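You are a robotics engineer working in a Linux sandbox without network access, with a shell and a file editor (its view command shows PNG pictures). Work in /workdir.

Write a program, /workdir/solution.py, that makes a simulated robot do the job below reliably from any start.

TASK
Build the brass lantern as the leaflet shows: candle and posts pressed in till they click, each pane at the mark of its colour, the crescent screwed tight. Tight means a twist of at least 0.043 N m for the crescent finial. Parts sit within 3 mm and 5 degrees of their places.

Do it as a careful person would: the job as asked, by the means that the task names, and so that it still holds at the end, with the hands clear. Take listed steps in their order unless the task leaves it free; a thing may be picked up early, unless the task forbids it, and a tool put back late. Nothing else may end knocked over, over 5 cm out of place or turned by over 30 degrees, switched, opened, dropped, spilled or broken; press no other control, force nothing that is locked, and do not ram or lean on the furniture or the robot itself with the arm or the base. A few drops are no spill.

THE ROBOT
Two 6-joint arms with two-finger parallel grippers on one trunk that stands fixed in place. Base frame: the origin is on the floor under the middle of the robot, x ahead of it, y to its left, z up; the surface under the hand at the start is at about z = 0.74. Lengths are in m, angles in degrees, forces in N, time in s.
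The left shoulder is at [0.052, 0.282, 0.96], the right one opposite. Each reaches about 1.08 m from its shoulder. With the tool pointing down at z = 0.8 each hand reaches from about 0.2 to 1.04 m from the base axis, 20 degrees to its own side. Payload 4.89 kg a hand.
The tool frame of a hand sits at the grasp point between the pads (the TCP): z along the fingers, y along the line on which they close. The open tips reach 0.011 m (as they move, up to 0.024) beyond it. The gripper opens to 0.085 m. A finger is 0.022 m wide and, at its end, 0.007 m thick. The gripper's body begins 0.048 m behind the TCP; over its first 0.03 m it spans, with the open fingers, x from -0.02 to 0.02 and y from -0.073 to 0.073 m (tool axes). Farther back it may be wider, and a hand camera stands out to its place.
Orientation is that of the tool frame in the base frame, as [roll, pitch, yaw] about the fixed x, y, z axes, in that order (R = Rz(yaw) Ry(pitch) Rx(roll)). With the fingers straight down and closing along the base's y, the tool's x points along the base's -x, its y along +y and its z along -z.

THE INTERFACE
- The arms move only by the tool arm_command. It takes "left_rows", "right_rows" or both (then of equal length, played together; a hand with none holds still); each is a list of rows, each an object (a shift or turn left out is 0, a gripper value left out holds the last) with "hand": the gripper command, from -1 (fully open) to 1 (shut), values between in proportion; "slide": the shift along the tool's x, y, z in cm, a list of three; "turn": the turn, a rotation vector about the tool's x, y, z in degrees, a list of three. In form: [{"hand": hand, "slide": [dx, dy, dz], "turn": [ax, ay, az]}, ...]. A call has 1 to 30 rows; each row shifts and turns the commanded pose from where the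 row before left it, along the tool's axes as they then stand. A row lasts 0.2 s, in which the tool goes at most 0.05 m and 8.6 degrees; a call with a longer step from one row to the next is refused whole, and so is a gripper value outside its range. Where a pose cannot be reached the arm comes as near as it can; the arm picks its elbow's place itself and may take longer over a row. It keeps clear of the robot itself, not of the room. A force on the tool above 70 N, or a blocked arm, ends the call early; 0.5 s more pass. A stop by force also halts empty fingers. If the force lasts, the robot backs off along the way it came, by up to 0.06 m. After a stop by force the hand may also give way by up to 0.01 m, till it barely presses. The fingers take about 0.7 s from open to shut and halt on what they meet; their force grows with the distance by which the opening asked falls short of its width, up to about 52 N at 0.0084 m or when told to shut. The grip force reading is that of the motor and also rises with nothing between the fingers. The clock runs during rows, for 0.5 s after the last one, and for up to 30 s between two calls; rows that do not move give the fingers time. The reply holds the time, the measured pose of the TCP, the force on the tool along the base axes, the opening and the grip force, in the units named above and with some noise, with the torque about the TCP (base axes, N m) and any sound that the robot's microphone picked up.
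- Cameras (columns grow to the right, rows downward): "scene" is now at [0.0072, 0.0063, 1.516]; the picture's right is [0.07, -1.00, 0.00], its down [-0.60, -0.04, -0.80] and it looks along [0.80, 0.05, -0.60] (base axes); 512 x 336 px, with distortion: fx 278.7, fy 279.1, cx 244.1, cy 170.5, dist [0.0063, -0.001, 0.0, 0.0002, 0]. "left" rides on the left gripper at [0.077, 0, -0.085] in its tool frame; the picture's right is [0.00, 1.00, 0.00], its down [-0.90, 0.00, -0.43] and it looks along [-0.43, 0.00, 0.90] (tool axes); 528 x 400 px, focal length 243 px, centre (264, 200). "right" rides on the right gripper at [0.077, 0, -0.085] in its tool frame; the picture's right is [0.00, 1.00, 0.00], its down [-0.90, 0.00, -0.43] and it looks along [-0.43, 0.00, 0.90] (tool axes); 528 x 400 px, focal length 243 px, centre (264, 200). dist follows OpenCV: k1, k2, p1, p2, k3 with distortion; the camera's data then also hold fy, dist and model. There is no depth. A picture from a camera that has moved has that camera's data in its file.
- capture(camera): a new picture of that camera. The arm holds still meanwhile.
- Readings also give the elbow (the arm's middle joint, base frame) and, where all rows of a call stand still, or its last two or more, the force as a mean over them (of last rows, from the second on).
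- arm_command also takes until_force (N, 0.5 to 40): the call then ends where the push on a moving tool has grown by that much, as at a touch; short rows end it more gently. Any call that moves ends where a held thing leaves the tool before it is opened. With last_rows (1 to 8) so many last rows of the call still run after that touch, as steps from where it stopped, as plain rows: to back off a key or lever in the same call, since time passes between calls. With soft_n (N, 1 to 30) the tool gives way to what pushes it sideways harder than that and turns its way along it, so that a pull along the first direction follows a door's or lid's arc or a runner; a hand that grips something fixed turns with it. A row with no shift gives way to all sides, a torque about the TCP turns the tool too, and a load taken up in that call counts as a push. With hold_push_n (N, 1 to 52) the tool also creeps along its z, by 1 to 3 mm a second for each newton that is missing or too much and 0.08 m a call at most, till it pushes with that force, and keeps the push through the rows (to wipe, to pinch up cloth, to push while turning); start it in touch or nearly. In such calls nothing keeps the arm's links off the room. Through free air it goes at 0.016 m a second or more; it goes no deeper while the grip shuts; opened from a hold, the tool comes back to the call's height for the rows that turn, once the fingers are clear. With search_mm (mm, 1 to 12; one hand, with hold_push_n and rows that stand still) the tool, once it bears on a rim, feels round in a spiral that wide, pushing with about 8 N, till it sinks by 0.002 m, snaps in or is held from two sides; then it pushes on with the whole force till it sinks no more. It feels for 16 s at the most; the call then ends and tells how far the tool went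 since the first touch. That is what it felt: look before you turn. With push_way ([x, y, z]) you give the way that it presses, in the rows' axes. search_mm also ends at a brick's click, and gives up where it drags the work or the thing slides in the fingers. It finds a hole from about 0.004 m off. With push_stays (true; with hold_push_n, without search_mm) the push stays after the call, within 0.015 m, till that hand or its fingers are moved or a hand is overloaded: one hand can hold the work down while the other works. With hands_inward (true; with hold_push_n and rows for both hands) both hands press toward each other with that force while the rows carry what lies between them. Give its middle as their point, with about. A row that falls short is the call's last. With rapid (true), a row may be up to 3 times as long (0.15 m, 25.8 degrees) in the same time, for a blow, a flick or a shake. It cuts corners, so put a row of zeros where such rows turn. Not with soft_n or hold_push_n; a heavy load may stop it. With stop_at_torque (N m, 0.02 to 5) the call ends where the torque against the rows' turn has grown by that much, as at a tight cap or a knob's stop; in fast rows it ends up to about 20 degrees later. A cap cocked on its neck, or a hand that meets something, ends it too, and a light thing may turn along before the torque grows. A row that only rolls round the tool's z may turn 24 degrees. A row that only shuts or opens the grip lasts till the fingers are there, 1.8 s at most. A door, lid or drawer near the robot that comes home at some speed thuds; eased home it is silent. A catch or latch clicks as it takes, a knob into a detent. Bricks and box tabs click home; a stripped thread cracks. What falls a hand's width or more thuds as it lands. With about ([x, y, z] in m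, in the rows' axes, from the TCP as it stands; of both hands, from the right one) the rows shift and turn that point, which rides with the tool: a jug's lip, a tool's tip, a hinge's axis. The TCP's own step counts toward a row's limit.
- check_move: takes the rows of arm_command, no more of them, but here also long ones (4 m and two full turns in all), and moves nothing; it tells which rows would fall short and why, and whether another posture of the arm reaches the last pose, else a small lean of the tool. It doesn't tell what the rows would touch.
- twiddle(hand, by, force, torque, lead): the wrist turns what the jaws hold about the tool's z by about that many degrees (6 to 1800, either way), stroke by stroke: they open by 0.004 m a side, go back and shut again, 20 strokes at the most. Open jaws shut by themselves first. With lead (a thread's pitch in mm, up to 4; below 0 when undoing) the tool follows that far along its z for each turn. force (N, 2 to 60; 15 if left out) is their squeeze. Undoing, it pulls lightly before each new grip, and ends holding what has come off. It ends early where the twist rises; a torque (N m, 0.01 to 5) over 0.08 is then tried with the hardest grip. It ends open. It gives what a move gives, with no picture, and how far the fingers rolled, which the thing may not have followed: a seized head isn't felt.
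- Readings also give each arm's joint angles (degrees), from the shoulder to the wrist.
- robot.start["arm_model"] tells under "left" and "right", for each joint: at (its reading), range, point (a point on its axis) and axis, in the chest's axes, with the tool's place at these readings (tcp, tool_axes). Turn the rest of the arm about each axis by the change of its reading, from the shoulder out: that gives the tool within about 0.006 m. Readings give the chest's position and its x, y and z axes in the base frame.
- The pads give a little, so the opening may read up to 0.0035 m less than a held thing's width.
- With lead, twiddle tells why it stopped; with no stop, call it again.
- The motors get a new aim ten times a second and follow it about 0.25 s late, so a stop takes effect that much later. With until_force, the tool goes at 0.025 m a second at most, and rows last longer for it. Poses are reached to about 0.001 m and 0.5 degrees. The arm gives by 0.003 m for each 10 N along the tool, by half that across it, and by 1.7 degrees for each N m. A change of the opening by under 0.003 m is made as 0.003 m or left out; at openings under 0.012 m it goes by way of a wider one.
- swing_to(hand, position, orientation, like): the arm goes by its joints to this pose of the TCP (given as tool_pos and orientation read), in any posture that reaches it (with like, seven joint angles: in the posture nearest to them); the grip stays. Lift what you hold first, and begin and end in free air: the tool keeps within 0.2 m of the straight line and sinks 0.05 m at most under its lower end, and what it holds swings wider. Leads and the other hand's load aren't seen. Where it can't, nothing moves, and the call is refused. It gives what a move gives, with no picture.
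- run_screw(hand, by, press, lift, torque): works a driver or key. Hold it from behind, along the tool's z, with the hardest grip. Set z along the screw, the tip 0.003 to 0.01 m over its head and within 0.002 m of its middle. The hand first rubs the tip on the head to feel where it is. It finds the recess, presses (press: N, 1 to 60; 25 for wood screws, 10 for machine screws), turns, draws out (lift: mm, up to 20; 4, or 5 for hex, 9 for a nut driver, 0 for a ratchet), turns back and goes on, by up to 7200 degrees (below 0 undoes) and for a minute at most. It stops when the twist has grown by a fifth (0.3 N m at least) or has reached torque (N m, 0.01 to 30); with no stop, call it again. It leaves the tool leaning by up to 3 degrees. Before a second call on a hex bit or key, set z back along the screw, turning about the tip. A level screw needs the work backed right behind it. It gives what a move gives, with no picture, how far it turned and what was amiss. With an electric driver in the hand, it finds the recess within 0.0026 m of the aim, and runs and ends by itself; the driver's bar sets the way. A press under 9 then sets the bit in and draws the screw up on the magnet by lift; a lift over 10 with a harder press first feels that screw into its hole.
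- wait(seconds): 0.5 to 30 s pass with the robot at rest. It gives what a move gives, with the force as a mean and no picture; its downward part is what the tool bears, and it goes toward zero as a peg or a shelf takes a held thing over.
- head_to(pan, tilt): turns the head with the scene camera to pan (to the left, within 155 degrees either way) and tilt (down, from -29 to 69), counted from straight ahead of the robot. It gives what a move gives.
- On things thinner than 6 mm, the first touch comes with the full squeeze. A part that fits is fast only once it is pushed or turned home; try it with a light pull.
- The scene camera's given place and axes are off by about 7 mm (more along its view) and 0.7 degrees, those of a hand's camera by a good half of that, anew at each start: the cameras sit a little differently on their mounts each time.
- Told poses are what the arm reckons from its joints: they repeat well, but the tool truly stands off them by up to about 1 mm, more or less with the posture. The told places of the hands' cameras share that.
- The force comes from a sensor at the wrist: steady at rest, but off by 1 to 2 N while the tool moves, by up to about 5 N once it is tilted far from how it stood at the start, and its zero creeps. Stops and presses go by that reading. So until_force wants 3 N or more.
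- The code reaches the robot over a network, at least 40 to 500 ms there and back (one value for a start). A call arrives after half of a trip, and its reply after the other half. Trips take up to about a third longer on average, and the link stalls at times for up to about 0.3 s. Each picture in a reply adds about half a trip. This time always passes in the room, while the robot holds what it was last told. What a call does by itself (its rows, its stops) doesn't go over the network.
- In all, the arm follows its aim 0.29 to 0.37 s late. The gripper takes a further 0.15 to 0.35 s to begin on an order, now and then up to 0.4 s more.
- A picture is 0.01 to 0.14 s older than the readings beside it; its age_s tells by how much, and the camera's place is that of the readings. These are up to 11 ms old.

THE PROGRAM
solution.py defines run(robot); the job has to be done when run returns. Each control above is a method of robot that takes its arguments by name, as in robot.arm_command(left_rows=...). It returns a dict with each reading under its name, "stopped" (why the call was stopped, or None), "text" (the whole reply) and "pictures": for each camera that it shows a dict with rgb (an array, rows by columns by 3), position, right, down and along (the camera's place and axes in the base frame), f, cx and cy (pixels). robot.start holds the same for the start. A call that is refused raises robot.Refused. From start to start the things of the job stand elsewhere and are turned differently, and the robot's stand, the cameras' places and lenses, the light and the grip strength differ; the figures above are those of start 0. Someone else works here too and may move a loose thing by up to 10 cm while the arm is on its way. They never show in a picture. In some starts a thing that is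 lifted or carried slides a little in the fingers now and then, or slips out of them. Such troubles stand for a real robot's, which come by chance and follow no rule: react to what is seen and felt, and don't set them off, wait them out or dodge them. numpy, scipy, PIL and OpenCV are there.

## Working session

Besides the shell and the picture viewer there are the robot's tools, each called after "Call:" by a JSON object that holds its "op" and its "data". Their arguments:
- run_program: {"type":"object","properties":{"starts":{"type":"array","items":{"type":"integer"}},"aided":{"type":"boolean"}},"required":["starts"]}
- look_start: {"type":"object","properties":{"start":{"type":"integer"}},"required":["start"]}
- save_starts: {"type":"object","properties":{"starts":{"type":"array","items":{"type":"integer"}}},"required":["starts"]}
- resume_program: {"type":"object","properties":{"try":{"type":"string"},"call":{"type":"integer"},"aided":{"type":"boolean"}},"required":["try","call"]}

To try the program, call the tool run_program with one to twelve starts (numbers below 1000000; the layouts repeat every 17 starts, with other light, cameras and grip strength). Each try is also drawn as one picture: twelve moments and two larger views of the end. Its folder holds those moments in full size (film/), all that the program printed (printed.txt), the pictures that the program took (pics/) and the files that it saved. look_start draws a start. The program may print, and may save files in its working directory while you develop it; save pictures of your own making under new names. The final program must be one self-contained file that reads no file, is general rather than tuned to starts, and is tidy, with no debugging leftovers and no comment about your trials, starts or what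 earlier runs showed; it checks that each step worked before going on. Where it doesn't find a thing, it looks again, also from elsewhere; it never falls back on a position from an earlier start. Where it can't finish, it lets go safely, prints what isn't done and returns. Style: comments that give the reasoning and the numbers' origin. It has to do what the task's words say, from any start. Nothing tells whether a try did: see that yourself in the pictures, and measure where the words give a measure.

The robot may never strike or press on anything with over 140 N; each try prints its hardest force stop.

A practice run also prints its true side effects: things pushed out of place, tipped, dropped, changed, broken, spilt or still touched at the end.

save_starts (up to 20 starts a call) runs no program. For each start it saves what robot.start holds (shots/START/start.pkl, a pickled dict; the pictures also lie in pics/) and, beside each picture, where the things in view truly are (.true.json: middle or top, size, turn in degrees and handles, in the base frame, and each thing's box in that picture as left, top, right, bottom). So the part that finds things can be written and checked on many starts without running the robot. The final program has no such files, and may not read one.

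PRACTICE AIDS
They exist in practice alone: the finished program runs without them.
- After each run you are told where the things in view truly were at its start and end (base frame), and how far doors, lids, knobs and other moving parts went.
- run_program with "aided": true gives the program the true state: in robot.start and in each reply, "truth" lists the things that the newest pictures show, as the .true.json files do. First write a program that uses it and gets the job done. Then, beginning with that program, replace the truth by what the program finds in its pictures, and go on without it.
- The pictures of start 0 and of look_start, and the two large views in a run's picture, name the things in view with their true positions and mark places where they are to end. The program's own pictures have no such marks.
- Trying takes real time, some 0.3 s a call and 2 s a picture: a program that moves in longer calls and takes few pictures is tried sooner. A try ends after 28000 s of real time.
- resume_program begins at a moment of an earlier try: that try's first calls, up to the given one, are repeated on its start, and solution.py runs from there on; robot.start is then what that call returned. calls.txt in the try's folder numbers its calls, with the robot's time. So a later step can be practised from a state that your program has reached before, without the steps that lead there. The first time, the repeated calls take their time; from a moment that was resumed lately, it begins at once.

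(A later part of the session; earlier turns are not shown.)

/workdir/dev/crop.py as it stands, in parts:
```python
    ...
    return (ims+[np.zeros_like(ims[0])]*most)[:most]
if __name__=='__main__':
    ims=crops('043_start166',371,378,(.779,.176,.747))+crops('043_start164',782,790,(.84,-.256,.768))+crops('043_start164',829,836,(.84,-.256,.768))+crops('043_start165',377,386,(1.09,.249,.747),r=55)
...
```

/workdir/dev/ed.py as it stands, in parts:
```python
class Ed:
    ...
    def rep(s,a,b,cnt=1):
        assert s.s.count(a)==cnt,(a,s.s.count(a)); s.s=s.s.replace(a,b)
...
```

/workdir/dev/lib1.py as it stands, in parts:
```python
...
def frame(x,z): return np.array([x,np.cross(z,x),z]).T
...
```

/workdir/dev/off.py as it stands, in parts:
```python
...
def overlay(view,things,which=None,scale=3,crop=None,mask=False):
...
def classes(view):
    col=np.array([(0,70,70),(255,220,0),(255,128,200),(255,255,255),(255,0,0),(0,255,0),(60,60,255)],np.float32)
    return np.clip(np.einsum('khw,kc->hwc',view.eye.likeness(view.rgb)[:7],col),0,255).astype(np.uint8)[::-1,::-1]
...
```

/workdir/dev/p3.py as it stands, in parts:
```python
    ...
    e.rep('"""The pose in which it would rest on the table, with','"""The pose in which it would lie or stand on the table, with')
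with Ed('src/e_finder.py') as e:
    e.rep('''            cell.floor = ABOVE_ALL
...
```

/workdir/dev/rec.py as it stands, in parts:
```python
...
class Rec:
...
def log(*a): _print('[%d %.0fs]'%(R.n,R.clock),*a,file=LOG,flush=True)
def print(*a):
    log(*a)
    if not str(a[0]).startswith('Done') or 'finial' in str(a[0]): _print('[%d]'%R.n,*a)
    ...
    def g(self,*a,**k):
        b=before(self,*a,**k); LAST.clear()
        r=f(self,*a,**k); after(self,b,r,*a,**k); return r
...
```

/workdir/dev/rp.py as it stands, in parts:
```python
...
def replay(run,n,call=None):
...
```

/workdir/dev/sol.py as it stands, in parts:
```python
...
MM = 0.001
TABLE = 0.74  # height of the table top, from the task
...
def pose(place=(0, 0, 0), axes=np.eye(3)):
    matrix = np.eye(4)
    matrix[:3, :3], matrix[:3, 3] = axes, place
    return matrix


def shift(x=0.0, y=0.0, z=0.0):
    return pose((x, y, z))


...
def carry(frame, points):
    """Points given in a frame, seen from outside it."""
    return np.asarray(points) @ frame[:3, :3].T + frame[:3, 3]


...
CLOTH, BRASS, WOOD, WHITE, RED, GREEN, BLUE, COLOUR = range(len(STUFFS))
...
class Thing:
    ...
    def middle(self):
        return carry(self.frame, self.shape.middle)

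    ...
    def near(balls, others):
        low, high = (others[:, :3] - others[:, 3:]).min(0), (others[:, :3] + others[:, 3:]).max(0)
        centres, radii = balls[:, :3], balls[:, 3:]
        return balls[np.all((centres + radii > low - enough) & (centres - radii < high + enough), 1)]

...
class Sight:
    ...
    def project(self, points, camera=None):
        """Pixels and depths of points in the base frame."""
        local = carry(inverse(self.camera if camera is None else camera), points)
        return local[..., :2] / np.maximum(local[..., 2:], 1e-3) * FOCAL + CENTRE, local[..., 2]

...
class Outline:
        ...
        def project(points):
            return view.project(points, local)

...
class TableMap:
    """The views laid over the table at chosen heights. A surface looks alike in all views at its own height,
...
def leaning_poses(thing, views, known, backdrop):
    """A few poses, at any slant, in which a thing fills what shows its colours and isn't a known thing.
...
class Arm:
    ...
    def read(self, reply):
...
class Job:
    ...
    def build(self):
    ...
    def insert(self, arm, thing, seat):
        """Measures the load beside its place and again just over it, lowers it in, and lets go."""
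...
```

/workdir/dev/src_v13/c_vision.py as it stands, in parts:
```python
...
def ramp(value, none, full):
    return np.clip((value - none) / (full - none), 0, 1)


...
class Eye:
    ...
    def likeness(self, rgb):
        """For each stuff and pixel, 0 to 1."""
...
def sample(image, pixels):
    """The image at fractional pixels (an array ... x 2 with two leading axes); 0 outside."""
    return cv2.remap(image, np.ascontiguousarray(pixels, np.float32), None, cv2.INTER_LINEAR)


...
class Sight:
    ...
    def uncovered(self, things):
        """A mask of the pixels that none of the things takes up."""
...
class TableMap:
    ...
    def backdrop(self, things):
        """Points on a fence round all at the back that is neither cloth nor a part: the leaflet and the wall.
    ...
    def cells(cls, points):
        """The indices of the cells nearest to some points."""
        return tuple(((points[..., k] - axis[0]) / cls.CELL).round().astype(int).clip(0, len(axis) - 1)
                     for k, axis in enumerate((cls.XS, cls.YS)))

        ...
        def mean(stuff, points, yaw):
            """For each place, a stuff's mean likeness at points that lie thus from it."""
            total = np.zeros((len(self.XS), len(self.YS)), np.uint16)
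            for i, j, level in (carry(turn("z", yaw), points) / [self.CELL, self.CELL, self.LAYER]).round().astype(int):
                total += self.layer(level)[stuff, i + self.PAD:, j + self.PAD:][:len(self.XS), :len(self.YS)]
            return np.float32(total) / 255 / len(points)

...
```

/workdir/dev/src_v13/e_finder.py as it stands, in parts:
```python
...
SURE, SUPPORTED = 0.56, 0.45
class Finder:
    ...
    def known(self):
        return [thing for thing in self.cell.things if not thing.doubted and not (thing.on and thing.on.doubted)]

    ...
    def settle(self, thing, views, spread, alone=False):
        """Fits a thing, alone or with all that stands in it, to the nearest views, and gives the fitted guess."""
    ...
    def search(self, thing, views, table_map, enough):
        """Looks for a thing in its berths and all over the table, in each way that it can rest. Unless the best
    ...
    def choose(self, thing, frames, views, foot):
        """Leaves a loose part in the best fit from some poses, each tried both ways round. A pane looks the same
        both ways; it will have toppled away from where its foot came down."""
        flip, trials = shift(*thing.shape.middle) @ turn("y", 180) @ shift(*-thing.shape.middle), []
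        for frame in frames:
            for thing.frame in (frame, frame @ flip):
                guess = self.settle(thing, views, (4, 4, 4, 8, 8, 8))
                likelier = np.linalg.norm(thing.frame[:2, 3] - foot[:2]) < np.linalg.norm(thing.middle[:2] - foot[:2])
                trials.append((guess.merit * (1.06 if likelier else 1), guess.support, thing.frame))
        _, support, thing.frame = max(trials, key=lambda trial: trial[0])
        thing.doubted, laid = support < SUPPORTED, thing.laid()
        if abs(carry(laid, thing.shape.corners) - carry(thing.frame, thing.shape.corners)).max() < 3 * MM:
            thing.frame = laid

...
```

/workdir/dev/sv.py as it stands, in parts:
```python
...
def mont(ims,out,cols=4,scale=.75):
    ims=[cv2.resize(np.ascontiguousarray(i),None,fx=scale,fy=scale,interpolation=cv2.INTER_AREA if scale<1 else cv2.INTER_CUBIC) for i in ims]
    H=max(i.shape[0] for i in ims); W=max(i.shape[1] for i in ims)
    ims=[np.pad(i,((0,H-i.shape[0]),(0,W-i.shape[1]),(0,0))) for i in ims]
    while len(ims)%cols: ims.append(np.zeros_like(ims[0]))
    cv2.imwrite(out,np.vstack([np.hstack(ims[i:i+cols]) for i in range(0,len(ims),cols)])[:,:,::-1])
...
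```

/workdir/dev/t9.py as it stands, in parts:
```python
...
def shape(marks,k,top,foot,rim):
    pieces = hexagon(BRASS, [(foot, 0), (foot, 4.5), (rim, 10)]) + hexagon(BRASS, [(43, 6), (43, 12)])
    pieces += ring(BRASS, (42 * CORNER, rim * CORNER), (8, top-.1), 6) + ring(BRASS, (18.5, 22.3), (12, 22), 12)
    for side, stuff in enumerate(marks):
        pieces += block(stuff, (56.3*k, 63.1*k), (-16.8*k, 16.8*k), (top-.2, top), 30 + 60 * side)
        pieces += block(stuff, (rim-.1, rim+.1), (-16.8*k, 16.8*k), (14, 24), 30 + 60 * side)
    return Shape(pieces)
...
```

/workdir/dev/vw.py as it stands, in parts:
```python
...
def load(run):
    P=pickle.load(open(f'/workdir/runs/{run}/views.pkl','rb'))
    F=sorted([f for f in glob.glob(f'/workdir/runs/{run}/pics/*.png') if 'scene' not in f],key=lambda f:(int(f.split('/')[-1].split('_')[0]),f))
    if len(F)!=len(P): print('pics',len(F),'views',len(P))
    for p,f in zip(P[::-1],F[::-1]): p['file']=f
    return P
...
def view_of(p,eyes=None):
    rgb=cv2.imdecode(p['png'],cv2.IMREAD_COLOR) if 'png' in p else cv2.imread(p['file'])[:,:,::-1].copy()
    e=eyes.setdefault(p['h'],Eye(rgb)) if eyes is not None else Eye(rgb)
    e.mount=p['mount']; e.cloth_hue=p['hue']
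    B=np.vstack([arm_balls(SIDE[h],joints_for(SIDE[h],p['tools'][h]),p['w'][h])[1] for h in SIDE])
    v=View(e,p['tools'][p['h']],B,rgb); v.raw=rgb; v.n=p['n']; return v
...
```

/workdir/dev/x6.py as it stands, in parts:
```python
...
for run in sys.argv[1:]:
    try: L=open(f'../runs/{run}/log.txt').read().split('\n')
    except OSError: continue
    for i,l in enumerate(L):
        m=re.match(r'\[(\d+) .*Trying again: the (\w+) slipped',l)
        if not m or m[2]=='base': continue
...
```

View /workdir/view/a.png

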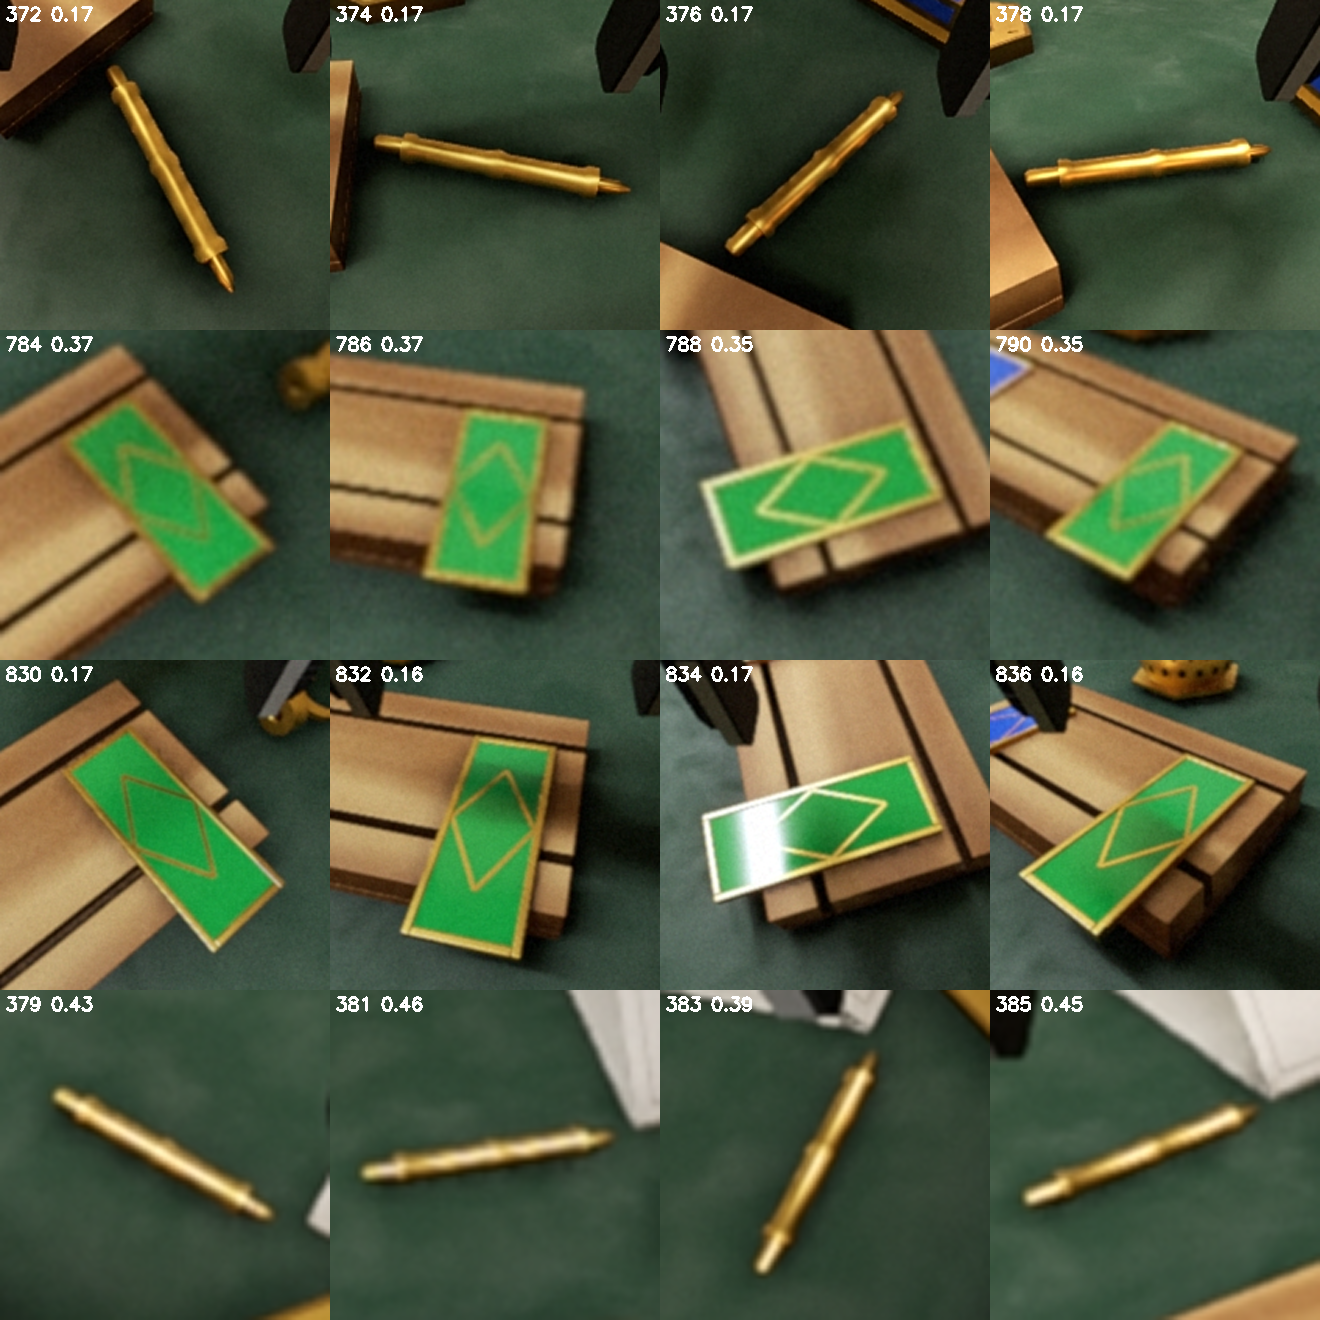

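```bash
cd /workdir; export OMP_NUM_THREADS=1 OPENBLAS_NUM_THREADS=1; python - <<'E'
import sys; sys.path.insert(0,'dev')
from ed import Ed
with Ed('src/e_finder.py') as e:
    e.rep('''        for frame in frames:
            for thing.frame in (frame, frame @ flip):
                guess = self.settle(thing, views, (4, 4, 4, 8, 8, 8))
                likelier = np.linalg.norm(thing.frame[:2, 3] - foot[:2]) < np.linalg.norm(thing.middle[:2] - foot[:2])
                trials.append((guess.merit * (1.06 if likelier else 1), guess.support, thing.frame))
        _, support, thing.frame = max(trials, key=lambda trial: trial[0])
        thing.doubted, laid = support < SUPPORTED, thing.laid()
''','''
        def best_of(starts):
            for thing.frame in (start @ way for start in starts for way in (np.eye(4), flip)):
                guess = self.settle(thing, views, (4, 4, 4, 8, 8, 8))
                likelier = np.linalg.norm(thing.frame[:2, 3] - foot[:2]) < np.linalg.norm(thing.middle[:2] - foot[:2])
                trials.append((guess.merit * (1.06 if likelier else 1), guess.support, thing.frame))
            _, support, thing.frame = max(trials, key=lambda trial: trial[0])
            thing.doubted = support < SUPPORTED

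        best_of(frames)
        best_of([thing.frame, shift(z=thing.middle[2] - carry(thing.laid(), thing.shape.middle)[2]) @ thing.laid()])
        if thing.name in ("post", "pane"):  # their long edges fit wherever along them the guess lies
            best_of([thing.frame @ shift(z=mm * MM) for mm in (-24, -13, -6, 6, 13, 24)])
        laid = thing.laid()
''')
E
cd dev; cat > x7.py <<'E'
from rp import *
import re
for run in sys.argv[1:]:
    run,_,only=run.partition('@')
    L=open(f'../runs/{run}/log.txt').read().split('\n'); P=load(run)
    for i,l in enumerate(L):
        m=re.match(r'\[(\d+) .*Trying again: the (\w+) slipped',l)
        if not m or m[2]=='base' or only and m[1] not in only.split(','): continue
        n,name=int(m[1]),m[2]; ch=[]
        for k in L[i+1:]:
            q=re.match(r'\[(\d+) \S+ choose (\w+) (NOT FOUND)? \[([^\]]*)\] axis \[([^\]]*)\].*truth (?:\(array\(\[([^\]]*))?',k)
            if q: ch.append((int(q[1]),bool(q[3]),np.array(q[4].split(),float),np.array(q[5].split(','),float),np.array(q[6].split(','),float) if q[6] else np.zeros(3),prev))
            elif 'search' not in k and 'ODD' not in k: break
            prev='search' in k
        if not ch: continue
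        first=next(p for p in P if p['n']>n)
        job=replay(run,first['n']); f,c=job.finder,job.cell; eyes={}
        vs=[view_of(p,eyes) for p in P if n<p['n']<=ch[0][0]]
        for t,s in zip(c.things,first['state']): t.doubted=s[4]
        th=[t for t in c.things if t.doubted and t.name==name]
        if not th: continue
        th=th[0]; foot=th.frame[:3,3]; true=ch[-1][2]+ch[-1][4]; t0=time.time()
        f.search(th,vs,TableMap(vs,f.known()),SURE)
        if not th.on: f.choose(th,[th.frame]+leaning_poses(th,vs,f.known(),c.backdrop),vs,foot)
        def s(): return ('NF' if th.doubted else '')+'%.0f'%np.linalg.norm(th.middle*1e3-true)+('F' if th.frame[:3,2]@ch[-1][3]<0 and name!='pane' else '')
        a=s(); b='-'; near=[k for k in range(1,len(ch)) if not ch[k][5]]
        if near and not th.doubted:
            k=near[0]; nv=[view_of(p,eyes) for p in P if ch[k-1][0]<p['n']<=ch[k][0]]
            f.choose(th,[th.frame],nv if len(nv)>1 else nv+vs,foot); b=s()
        old=[('NF' if x[1] else '')+'%.0f'%np.linalg.norm(x[2]-true) for x in ch]
        print(f"{run[-3:]}@{n} {name} z{true[2]:.0f} old {' '.join(old[:4])} | new {a} {b} | {time.time()-t0:.0f}s",flush=True)
E
python -c "import build; build.load()"; (timeout 575 python x7.py 043_start16{2,3,4,5} > /tmp/a.txt 2>&1 &) ; sleep 3; timeout 570 python x7.py 043_start16{6,7,8,9} > /tmp/b.txt 2>&1; sleep 5; paste /tmp/a.txt /tmp/b.txt
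```

```text
162@121 post z746 old 1 1 | new 2 1 | 4s	166@205 post z746 old 1 1 | new 1 1 | 5s
162@194 post z746 old 2 1 | new 2 1 | 4s	166@284 post z746 old 1 1 | new 1 1 | 5s
162@264 post z746 old 1 1 | new 1 1 | 5s	166@359 post z746 old 14 12 | new 2F 1F | 5s
162@381 post z746 old 2 1 | new 2 1 | 4s	166@814 post z770 old 1 1 | new 2F 1 | 5s
162@458 post z746 old 2 1 | new 1 1 | 4s	166@943 pane z742 old 1 1 | new 1 1 | 5s
162@529 pane z742 old 2 3 | new 2 3 | 6s	166@1013 pane z742 old 2 1 | new 1 1 | 6s
162@630 pane z760 old 1 1 | new 1 1 | 5s	166@1089 pane z742 old 4 3 | new 4 3 | 6s
162@782 pane z768 old 14 14 | new 7 9 | 5s	167@150 post z746 old 3 1 | new 1 1 | 5s
163@201 post z746 old 2 2 | new 1 2 | 5s	167@226 post z770 old 1 1 | new 1F 1 | 5s
163@279 post z746 old 3 1 | new 1 1 | 4s	167@290 post z746 old 2 1 | new 2 1 | 5s
163@409 pane z742 old 1 1 | new 1 2 | 5s	167@366 post z756 old 4 1 | new 4F 1 | 4s
163@480 pane z755 old 3 1 | new 3 1 | 6s	167@440 post z746 old 59 NF60 NF356 1 | new 59 27F | 5s
163@551 pane z742 old 1 1 | new 1 1 | 6s	167@561 post z770 old 2 1 | new 3F 1 | 5s
163@621 pane z759 old 5 1 | new 3 1 | 6s	167@636 pane z801 old NF39 NF50 10 9 | new 49 49 | 4s
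163@722 pane z759 old NF39 NF39 2 2 | new NF34 - | 4s	167@742 pane z742 old 1 1 | new 0 1 | 6s
164@161 post z746 old 2 1 | new 2 1 | 5s	167@814 pane z742 old 0 1 | new 2 1 | 6s
164@239 post z746 old 1 2 | new 1 2 | 5s	167@886 pane z768 old 16 NF18 17 NF21 | new 20 18 | 6s
164@279 post z746 old 3 1 | new 1 1 | 5s	168@126 post z746 old 2 1 | new 2 1 | 5s
164@307 post z746 old 1 1 | new 1 1 | 5s	168@202 post z746 old 2 1 | new 2 1 | 5s
164@384 post z746 old 1 1 | new 1 1 | 5s	168@278 post z756 old 5 1 | new 3 1 | 4s
164@462 post z770 old 2 1 | new 2F 1 | 5s	168@356 post z770 old 2 1 | new 1F 1 | 5s
164@544 post z746 old 1 1 | new 2 1 | 5s	168@498 post z746 old 2 1 | new 1 1 | 5s
164@725 pane z768 old 7 3 | new 16 12 | 5s	168@537 post z746 old 1 1 | new 1 1 | 5s
164@780 pane z768 old NF12 NF14 NF28 29 | new 19 NF17 | 5s	168@614 pane z810 old NF45 NF43 17 15 | new NF39 - | 4s
165@191 post z746 old 1 1 | new 1 1 | 4s	168@737 pane z742 old 0 1 | new 1 1 | 6s
165@301 post z762 old 3 1 | new 1F 1 | 5s	168@835 pane z742 old 1 1 | new 1 1 | 6s
165@375 post z746 old 1 3 | new 3 4 | 5s	168@875 pane z742 old 1 1 | new 1 1 | 5s
165@546 pane z742 old 1 1 | new 0 1 | 5s	169@173 post z756 old 4 1 | new 4F 1 | 4s
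165@832 pane z742 old 1 1 | new 3 1 | 6s	169@249 post z746 old 1 1 | new 1 1 | 5s
	169@483 pane z742 old 2 1 | new 1 1 | 5s
	169@554 pane z757 old 6 7 | new 6 3 | 4s
	169@627 pane z768 old 13 NF19 NF22 2 | new 20 NF24 | 6s
	169@696 pane z772 old NF35 NF39 16 NF19 | new 68 80 | 4s
```

```bash
cd /workdir/dev; export OMP_NUM_THREADS=1 OPENBLAS_NUM_THREADS=1; cat > ev.py <<'E'
from rp import *
import re
def event(run,n):
    L=open(f'../runs/{run}/log.txt').read().split('\n'); P=load(run)
    i,m=next((i,m) for i,l in enumerate(L) if (m:=re.match(r'\[%d .*Trying again: the (\w+) slipped'%n,l)))
    name=m[1]; ch=[]
    for k in L[i+1:]:
        q=re.match(r'\[(\d+) \S+ choose (\w+) (NOT FOUND)? \[([^\]]*)\] axis \[([^\]]*)\].*truth (?:\(array\(\[([^\]]*))?',k)
        if q: ch.append((int(q[1]),bool(q[3]),np.array(q[4].split(),float),np.array(q[5].split(','),float),np.array(q[6].split(','),float) if q[6] else np.zeros(3),prev))
        elif 'search' not in k and 'ODD' not in k: break
        prev='search' in k
    first=next(p for p in P if p['n']>n); job=replay(run,first['n']); f,c=job.finder,job.cell; eyes={}
    vs=[view_of(p,eyes) for p in P if n<p['n']<=ch[0][0]]
    for t,s in zip(c.things,first['state']): t.doubted=s[4]
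    th=[t for t in c.things if t.doubted and t.name==name][0]
    near=[k for k in range(1,len(ch)) if not ch[k][5]]
    nv=[view_of(p,eyes) for p in P if ch[near[0]-1][0]<p['n']<=ch[near[0]][0]] if near else []
    return job,th,vs,nv,(ch[-1][2]+ch[-1][4])/1e3,ch
def crop(v,img,c,r=50,size=220):
    px,d=v.project(np.array([c])); q=px[0].round().astype(int).clip(0,[527,399]); s=img.shape[0]//400; R=int(r*.33/max(d[0],.17))*s; q=q*s
    return cv2.resize(np.pad(img,((R,R),(R,R),(0,0)))[q[1]:q[1]+2*R,q[0]:q[0]+2*R],(size,size),interpolation=cv2.INTER_AREA)[::-1,::-1].copy()
HARD=[(162,782),(164,725),(164,780),(167,886),(169,627),(169,696),(167,440),(167,636),(168,614),(163,722)]
if __name__=='__main__':
    ims=[]
    for s,n in HARD:
        job,th,vs,nv,true,ch=event(f'043_start{s}',n); f=job.finder; foot=th.frame[:3,3]
        f.search(th,vs,TableMap(vs,f.known()),SURE); f.choose(th,[th.frame]+leaning_poses(th,vs,f.known(),job.cell.backdrop),vs,foot)
        for v in (vs[1],vs[-1]): ims.append(crop(v,overlay(v,f.known()+[th],[th],2)[::-1,::-1],true)); cv2.putText(ims[-1],f'{s}@{n}',(3,15),0,.5,(255,255,255),1)
        ims.append(crop(vs[1],classes(vs[1])[::-1,::-1],true))
    mont(ims,'/workdir/view/a.png',6,1)
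E
python ev.py
```

```text
(no output)
```

View /workdir/view/a.png

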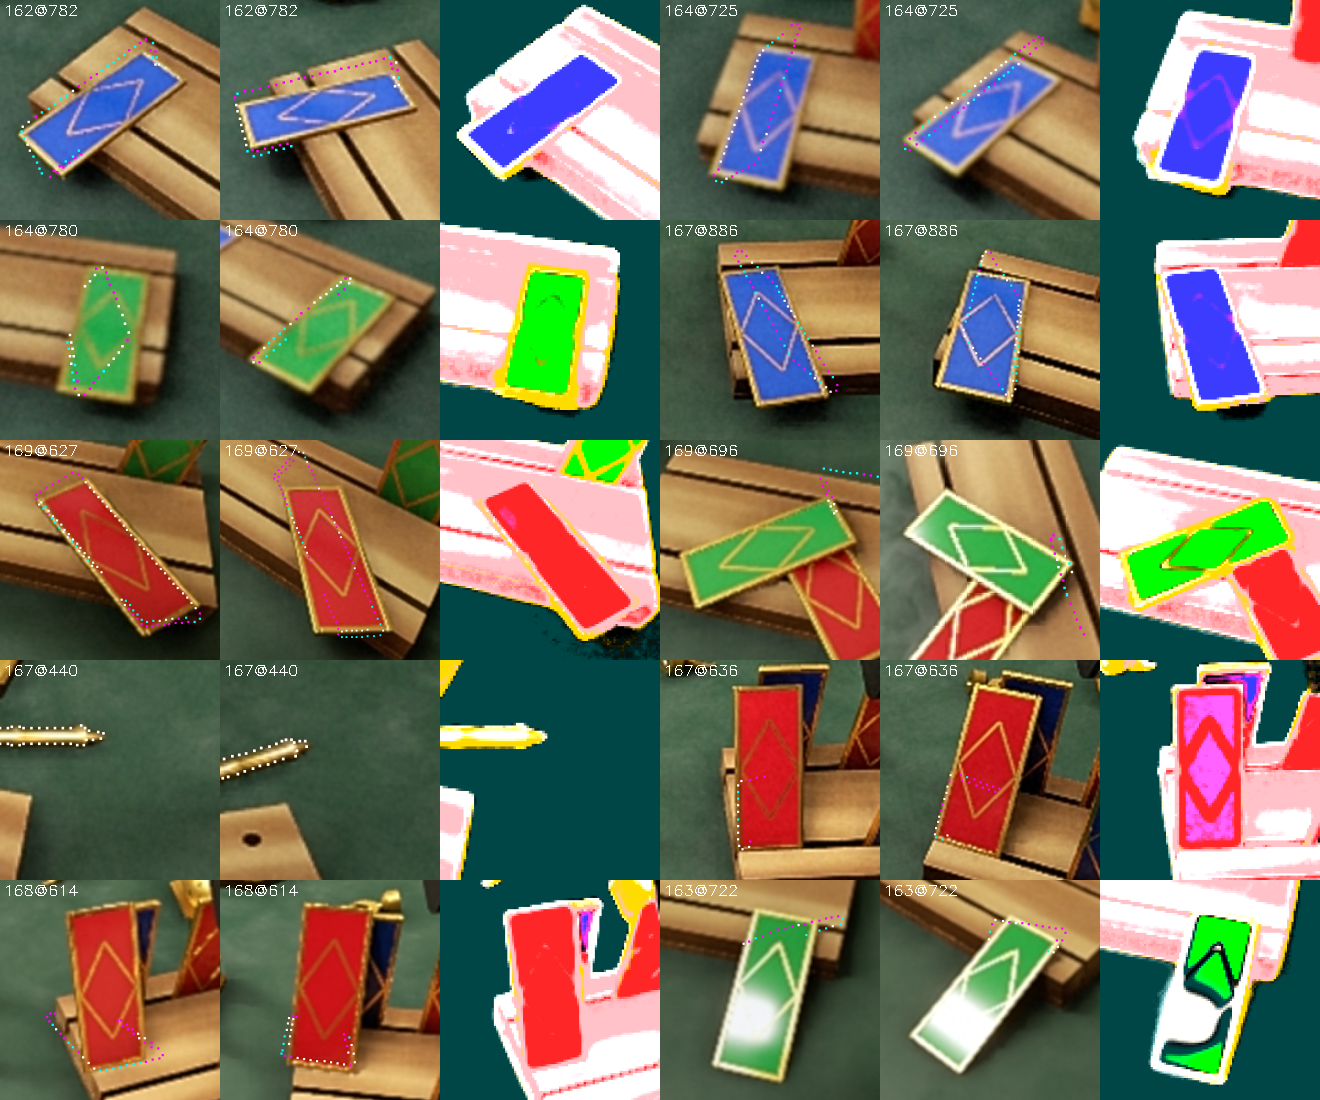

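```bash
cd /workdir; export OMP_NUM_THREADS=1 OPENBLAS_NUM_THREADS=1; sed -n '/^def leaning_poses/,$p' src/c_vision.py > /dev/null; cd dev; cat > x8.py <<'E'
from ev import *
def lp(thing, views, known, backdrop, K=1., M=5, N=20000, steps=(6, 4, 3, 2, 1.5, 1), keep=200, kids=20, glare=1):
    signs, dice, core = [], np.random.default_rng(0), thing.shape.core
    for view in views:
        like = view.eye.likeness(view.rgb)
        telling = view.uncovered([other for other in known if WOOD not in other.shape.stuffs])
        telling = telling * np.isinf(view.robot_depth)
        sign = like[np.unique(thing.shape.stuffs)].max(0) - like[CLOTH] - 0.6 * like[WOOD]
        around = cv2.medianBlur(view.rgb, 21)  # on wood, brass shows only by its gleam
        gleam = ramp(view.rgb[..., 1] / (around[..., 1] + 8.0), 1.05, 1.25) * view.eye.likeness(around)[WOOD]*(glare or thing.name!='pane')
        signs.append((sign + gleam * (1 - sign)) * telling)
    def sign_at(points):
        total = np.zeros(points.shape[:2])
        for view, sign in zip(views, signs):
            pixels, depth = view.project(points)
            total += sample(sign, pixels) * (depth > 0.05) * (depth < 0.55)
        return np.where(points[..., 2] > TABLE - 2 * MM, total, -len(views))
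    xs, ys = TableMap.XS[::2], TableMap.YS[::2]
    space = np.stack(np.broadcast_arrays(xs[:, None, None], ys[:, None], TABLE + np.arange(0.003, 0.13, 0.006)), -1)
    space = space.reshape(len(xs), -1, 3)
    back = np.full(len(TableMap.YS), np.inf)  # the leaflet, whose pictures show brass too
    np.minimum.at(back, TableMap.cells(backdrop)[1], backdrop[:, 0])
    in_front = space[..., 0] < back[TableMap.cells(space)[1]]
    seeds = space.reshape(-1, 3)[np.argsort(-sign_at(space) * in_front, None)[:150]]
    half=np.ptp(thing.shape.corners,axis=0)/2; rim=dice.uniform(-1,1,(40,3))*(half>half.min()-0)*1.0
    thin=np.argsort(half,kind='stable')[0]; rim=dice.uniform(-1,1,(40,3)); rim[:,thin]=0; rim=rim/abs(rim).max(1,keepdims=True)*(half+M*MM)
    probes, turns = dice.choice(core, 60), Rotation.random(N, dice)
    places = dice.choice(seeds, len(turns)) - turns.apply(dice.choice(core, len(turns)) - thing.shape.middle)
    for step in steps:
        points = places[:, None] + np.vstack([probes - thing.shape.middle,rim]) @ turns.as_matrix().transpose(0, 2, 1)
        s=sign_at(points); score=s[:,:60].mean(1)-K*np.maximum(s[:,60:],0).mean(1)
        best = np.argsort(-score)[:keep]
        finds = [pose(places[k], turns[k].as_matrix()) @ shift(*-thing.shape.middle) for k in best]
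        parents = np.repeat(best, kids)
        places = places[parents] + dice.normal(0, step * MM, (len(parents), 3))
        turns = Rotation.from_rotvec(dice.normal(0, step * MM / thing.shape.radius, (len(parents), 3))) * turns[parents]
    poses = []
    while finds and len(poses) < 4:
        poses.append(finds[0])
        filled = cKDTree(carry(finds[0], core))
        finds = [find for find in finds if filled.query(carry(find, probes))[0].max() > 0.012]
    return poses
if __name__=='__main__':
  EV=[(s,n,event(f'043_start{s}',n)) for s,n in HARD+[(164,462),(166,814),(165,301),(169,173),(169,554)] if n!=440]
  for name,kw in eval(sys.argv[1]):
    out=[]; t0=time.time()
    for s,n,(job,th,vs,nv,true,ch) in EV:
        f=job.finder; L=lp(th,vs,f.known(),job.cell.backdrop,**kw); e=[]
        best=(-1e9,)
        for F in L:
            th.frame=F; e.append(np.linalg.norm(th.middle-true)*1e3); g=f.settle(th,vs,(4,4,4,8,8,8)); best=max(best,(g.merit,g.support,np.linalg.norm(th.middle-true)*1e3))
        th.doubted=True
        out.append('%2.0f>%2.0f/%2.0f'%(e[0],best[2],best[1]*100))
    print(name.ljust(10),' '.join(out),'%.0fs'%(time.time()-t0),flush=True)
E
(python x8.py "[('K0',dict(K=0)),('K1',dict(K=1)),('K1 nogl',dict(K=1,glare=0))]" > /tmp/a.txt 2>&1 &); sleep 2; python x8.py "[('K.5',dict(K=.5)),('K2',dict(K=2)),('K1 long',dict(K=1,steps=(6,6,4,4,3,3,2,1.5,1)))]"; sleep 8; cat /tmp/a.txt
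```

```text
K.5         4> 4/75  6> 3/73  3> 2/75  6> 3/80 11> 1/78 31>12/39 35>39/45 46>45/38 35>26/35  4> 3/65  2> 2/70  8> 2/70 12> 3/88 34> 2/63 23s
K2          3> 6/75 11> 3/75  7> 3/78  7> 2/78  6> 2/79 32>32/32 35>36/46 41>35/42 35>37/37  4> 2/59  1> 1/69  9> 2/72  5> 1/89 16>14/26 22s
K1 long     3> 5/73  6> 3/73  8> 2/75 10> 2/79 12> 2/78 32>34/34 36>40/47 41>40/20 39>39/41  3> 2/62  4> 2/64  7> 2/72 13> 1/90 34> 3/63 26s
K0          4>11/42  4>15/59  5> 2/42  3>14/42 18>18/44 28>23/47 32>46/41 44>42/34 34>26/34 17>13/59 19>13/59  8> 3/71 14>12/73 30>23/43 22s
K1          3> 4/74  8> 3/73  8> 2/76  7> 3/80 11> 1/80 33>14/47 36>41/44 45>34/31 35>41/42  3> 1/61  4> 2/69  8> 2/71  3> 1/89 30>20/43 21s
K1 nogl     5> 5/74 14> 3/74  9> 2/73  7> 2/76 12> 1/78 32>14/40 38>48/47 39>38/24 35>25/38  3> 1/61  4> 2/69  8> 2/71  3> 1/89 24>10/47 22s
```

```bash
cd /workdir/dev; export OMP_NUM_THREADS=1 OPENBLAS_NUM_THREADS=1; python - <<'E'
s=open('x8.py').read()
a=s.index("        telling = view.uncovered"); b=s.index("    def sign_at")
s=s[:a]+'''        around = cv2.medianBlur(view.rgb, 21)  # on wood, brass shows only by its gleam
        gleam = ramp(view.rgb[..., 1] / (around[..., 1] + 8.0), 1.05, 1.25) * view.eye.likeness(around)[WOOD]
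        like[BRASS], like[WOOD] = np.maximum(like[BRASS], gleam), like[WOOD] * (1 - gleam)
        own = [(like[stuff] - 0.6 * like[WOOD]) * view.uncovered([other for other in known if stuff in other.shape.stuffs]) for stuff in set(thing.shape.stuffs)]
        signs.append((np.max(own, 0) - like[CLOTH]) * np.isinf(view.robot_depth))
'''+s[b:]
s=s.replace("+[(164,462),(166,814),(165,301),(169,173),(169,554)]","+[(164,462),(166,814),(165,301),(169,173),(169,554),(163,480),(163,621),(167,366)]")
open('x9.py','w').write(s)
E
(python x9.py "[('K1',dict(K=1)),('K1 M3',dict(K=1,M=3))]" > /tmp/a.txt 2>&1 &); sleep 2; python x9.py "[('K.5',dict(K=.5)),('K1 keep',dict(K=1,keep=500,kids=12))]"; sleep 8; cat /tmp/a.txt
```

```text
K.5         6> 5/75  7> 3/74  4> 1/68  6> 2/77 12> 1/78 32>35/37  6> 1/77  6> 1/71 34>37/43  5> 1/65  1> 2/70  8> 2/70 10>11/74 30>21/42 10> 2/74 14> 3/51  8> 3/91 27s
K1 keep     7> 4/73  5> 3/74 12> 2/73  6> 2/77  6> 2/77 32>33/43  6> 2/76  7> 1/70 38>37/40  4> 2/61  2> 2/71  6> 5/72  4> 1/88 28>15/53 11> 2/73 15> 4/51 12> 1/90 31s
K1          5> 4/73 11> 3/73  8> 2/72  6> 4/81 12> 1/79 33>41/35  9> 1/77  4> 1/71 33>39/42  3> 2/65  1> 2/70  8> 2/71  4> 1/90 27>18/52 12> 2/74 12> 4/51 13> 5/89 28s
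K1 M3       6> 4/75  8> 3/74 15> 1/65  7> 3/81  5> 4/72 33>38/43  7> 1/77  7> 1/71 35>29/34  6> 3/66  1> 2/68  8> 2/68  3> 1/89 29> 1/65 12> 3/75 17> 3/51  7> 3/91 27s
```

```bash
cd /workdir; export OMP_NUM_THREADS=1 OPENBLAS_NUM_THREADS=1; python - <<'E'
s=open('src/c_vision.py').read()
a=s.index('def leaning_poses')
s=s[:a]+'''def signs_of(thing, view, known):
    """For each pixel, from -1 where the cloth shows to 1 where a stuff of the thing does and no known thing has it."""
    like, around = view.eye.likeness(view.rgb), cv2.medianBlur(view.rgb, 21)
    # On wood, brass shows only by its gleam.
    gleam = ramp(view.rgb[..., 1] / (around[..., 1] + 8.0), 1.05, 1.25) * view.eye.likeness(around)[WOOD]
    like[BRASS], like[WOOD] = np.maximum(like[BRASS], gleam), like[WOOD] * (1 - gleam)
    own = [(like[stuff] - 0.6 * like[WOOD]) * view.uncovered([other for other in known if stuff in other.shape.stuffs])
           for stuff in set(thing.shape.stuffs)]
    return (np.max(own, 0) - like[CLOTH]) * np.isinf(view.robot_depth)


def leaning_poses(thing, views, known, backdrop):
    """A few poses, at any slant, in which a thing fills what shows its colours and leaves none of it outside its rim.
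    They are drawn at random round the likeliest points in space, and the best are bred in ever finer steps."""
    signs, dice, shape = [signs_of(thing, view, known) for view in views], np.random.default_rng(0), thing.shape

    def sign_at(points):
        total = np.zeros(points.shape[:2])
        for view, sign in zip(views, signs):
            pixels, depth = view.project(points)
            total += sample(sign, pixels) * (depth > 0.05) * (depth < 0.55)
        return np.where(points[..., 2] > TABLE - 2 * MM, total, -len(views))

    xs, ys = TableMap.XS[::2], TableMap.YS[::2]
    space = np.stack(np.broadcast_arrays(xs[:, None, None], ys[:, None], TABLE + np.arange(0.003, 0.13, 0.006)), -1)
    space = space.reshape(len(xs), -1, 3)
    back = np.full(len(TableMap.YS), np.inf)  # the leaflet, whose pictures show brass too
    np.minimum.at(back, TableMap.cells(backdrop)[1], backdrop[:, 0])
    in_front = space[..., 0] < back[TableMap.cells(space)[1]]
    seeds = space.reshape(-1, 3)[np.argsort(-sign_at(space) * in_front, None)[:150]]
    # The rim is a rectangle round the thing's two longest sides, 4 mm off.
    size, probes, turns = np.ptp(shape.corners, axis=0), dice.choice(shape.core, 60), Rotation.random(20000, dice)
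    rim = dice.uniform(-1, 1, (40, 3)) * (np.arange(3) != size.argmin())
    rim = rim / abs(rim).max(1, keepdims=True) * (size / 2 + 4 * MM)
    places = dice.choice(seeds, len(turns)) - turns.apply(dice.choice(shape.core, len(turns)) - shape.middle)
    for step in (6, 4, 3, 2, 1.5, 1):
        inside, outside = (sign_at(places[:, None] + points @ turns.as_matrix().transpose(0, 2, 1))
                           for points in (probes - shape.middle, rim))
        best = np.argsort(np.maximum(outside, 0).mean(1) - inside.mean(1))[:200]
        finds = [pose(places[k], turns[k].as_matrix()) @ shift(*-shape.middle) for k in best]
        parents = np.repeat(best, 20)
        places = places[parents] + dice.normal(0, step * MM, (len(parents), 3))
        turns = Rotation.from_rotvec(dice.normal(0, step * MM / shape.radius, (len(parents), 3))) * turns[parents]
    poses = []
    while finds and len(poses) < 4:
        poses.append(finds[0])
        filled = cKDTree(carry(finds[0], shape.core))
        finds = [find for find in finds if filled.query(carry(find, probes))[0].max() > 0.012]
    return poses
'''
open('src/c_vision.py','w').write(s)
import sys; sys.path.insert(0,'dev')
from ed import Ed
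with Ed('src/e_finder.py') as e:
    e.rep('''        best_of([thing.frame, shift(z=thing.middle[2] - carry(thing.laid(), thing.shape.middle)[2]) @ thing.laid()])
        if thing.name in ("post", "pane"):  # their long edges fit wherever along them the guess lies
            best_of([thing.frame @ shift(z=mm * MM) for mm in (-24, -13, -6, 6, 13, 24)])
''','''        for _ in range(3 if thing.name in ("post", "pane") else 0):  # their long edges fit all along their length
            last = thing.frame
            best_of([last @ shift(z=mm * MM) for mm in (-24, -13, -6, 0, 6, 13, 24)])
            if thing.frame is last:
                break
''')
E
cd dev; python -c "import build; build.load()"; (timeout 575 python x7.py 043_start16{2,3,4,5} > /tmp/a.txt 2>&1 &) ; sleep 3; timeout 570 python x7.py 043_start16{6,7,8,9} > /tmp/b.txt 2>&1; sleep 5; cat /tmp/a.txt /tmp/b.txt | grep -v "new [0-3] [0-2] " 
```

```text
162@782 pane z768 old 14 14 | new 12 3 | 9s
163@722 pane z759 old NF39 NF39 2 2 | new NF53 - | 6s
164@462 post z770 old 2 1 | new 1F 1 | 6s
165@301 post z762 old 3 1 | new 2F 1 | 7s
165@375 post z746 old 1 3 | new 3 1F | 6s
166@359 post z746 old 14 12 | new 2F 1F | 8s
166@814 post z770 old 1 1 | new 2F 1 | 5s
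166@1089 pane z742 old 4 3 | new 4 3 | 9s
167@226 post z770 old 1 1 | new 1F 1 | 6s
167@366 post z756 old 4 1 | new 4F 1 | 6s
167@440 post z746 old 59 NF60 NF356 1 | new 59 1 | 7s
167@561 post z770 old 2 1 | new 2F 1 | 6s
168@278 post z756 old 5 1 | new 5F 1 | 6s
169@173 post z756 old 4 1 | new 4F 1 | 5s
169@554 pane z757 old 6 7 | new 6 1 | 6s
```

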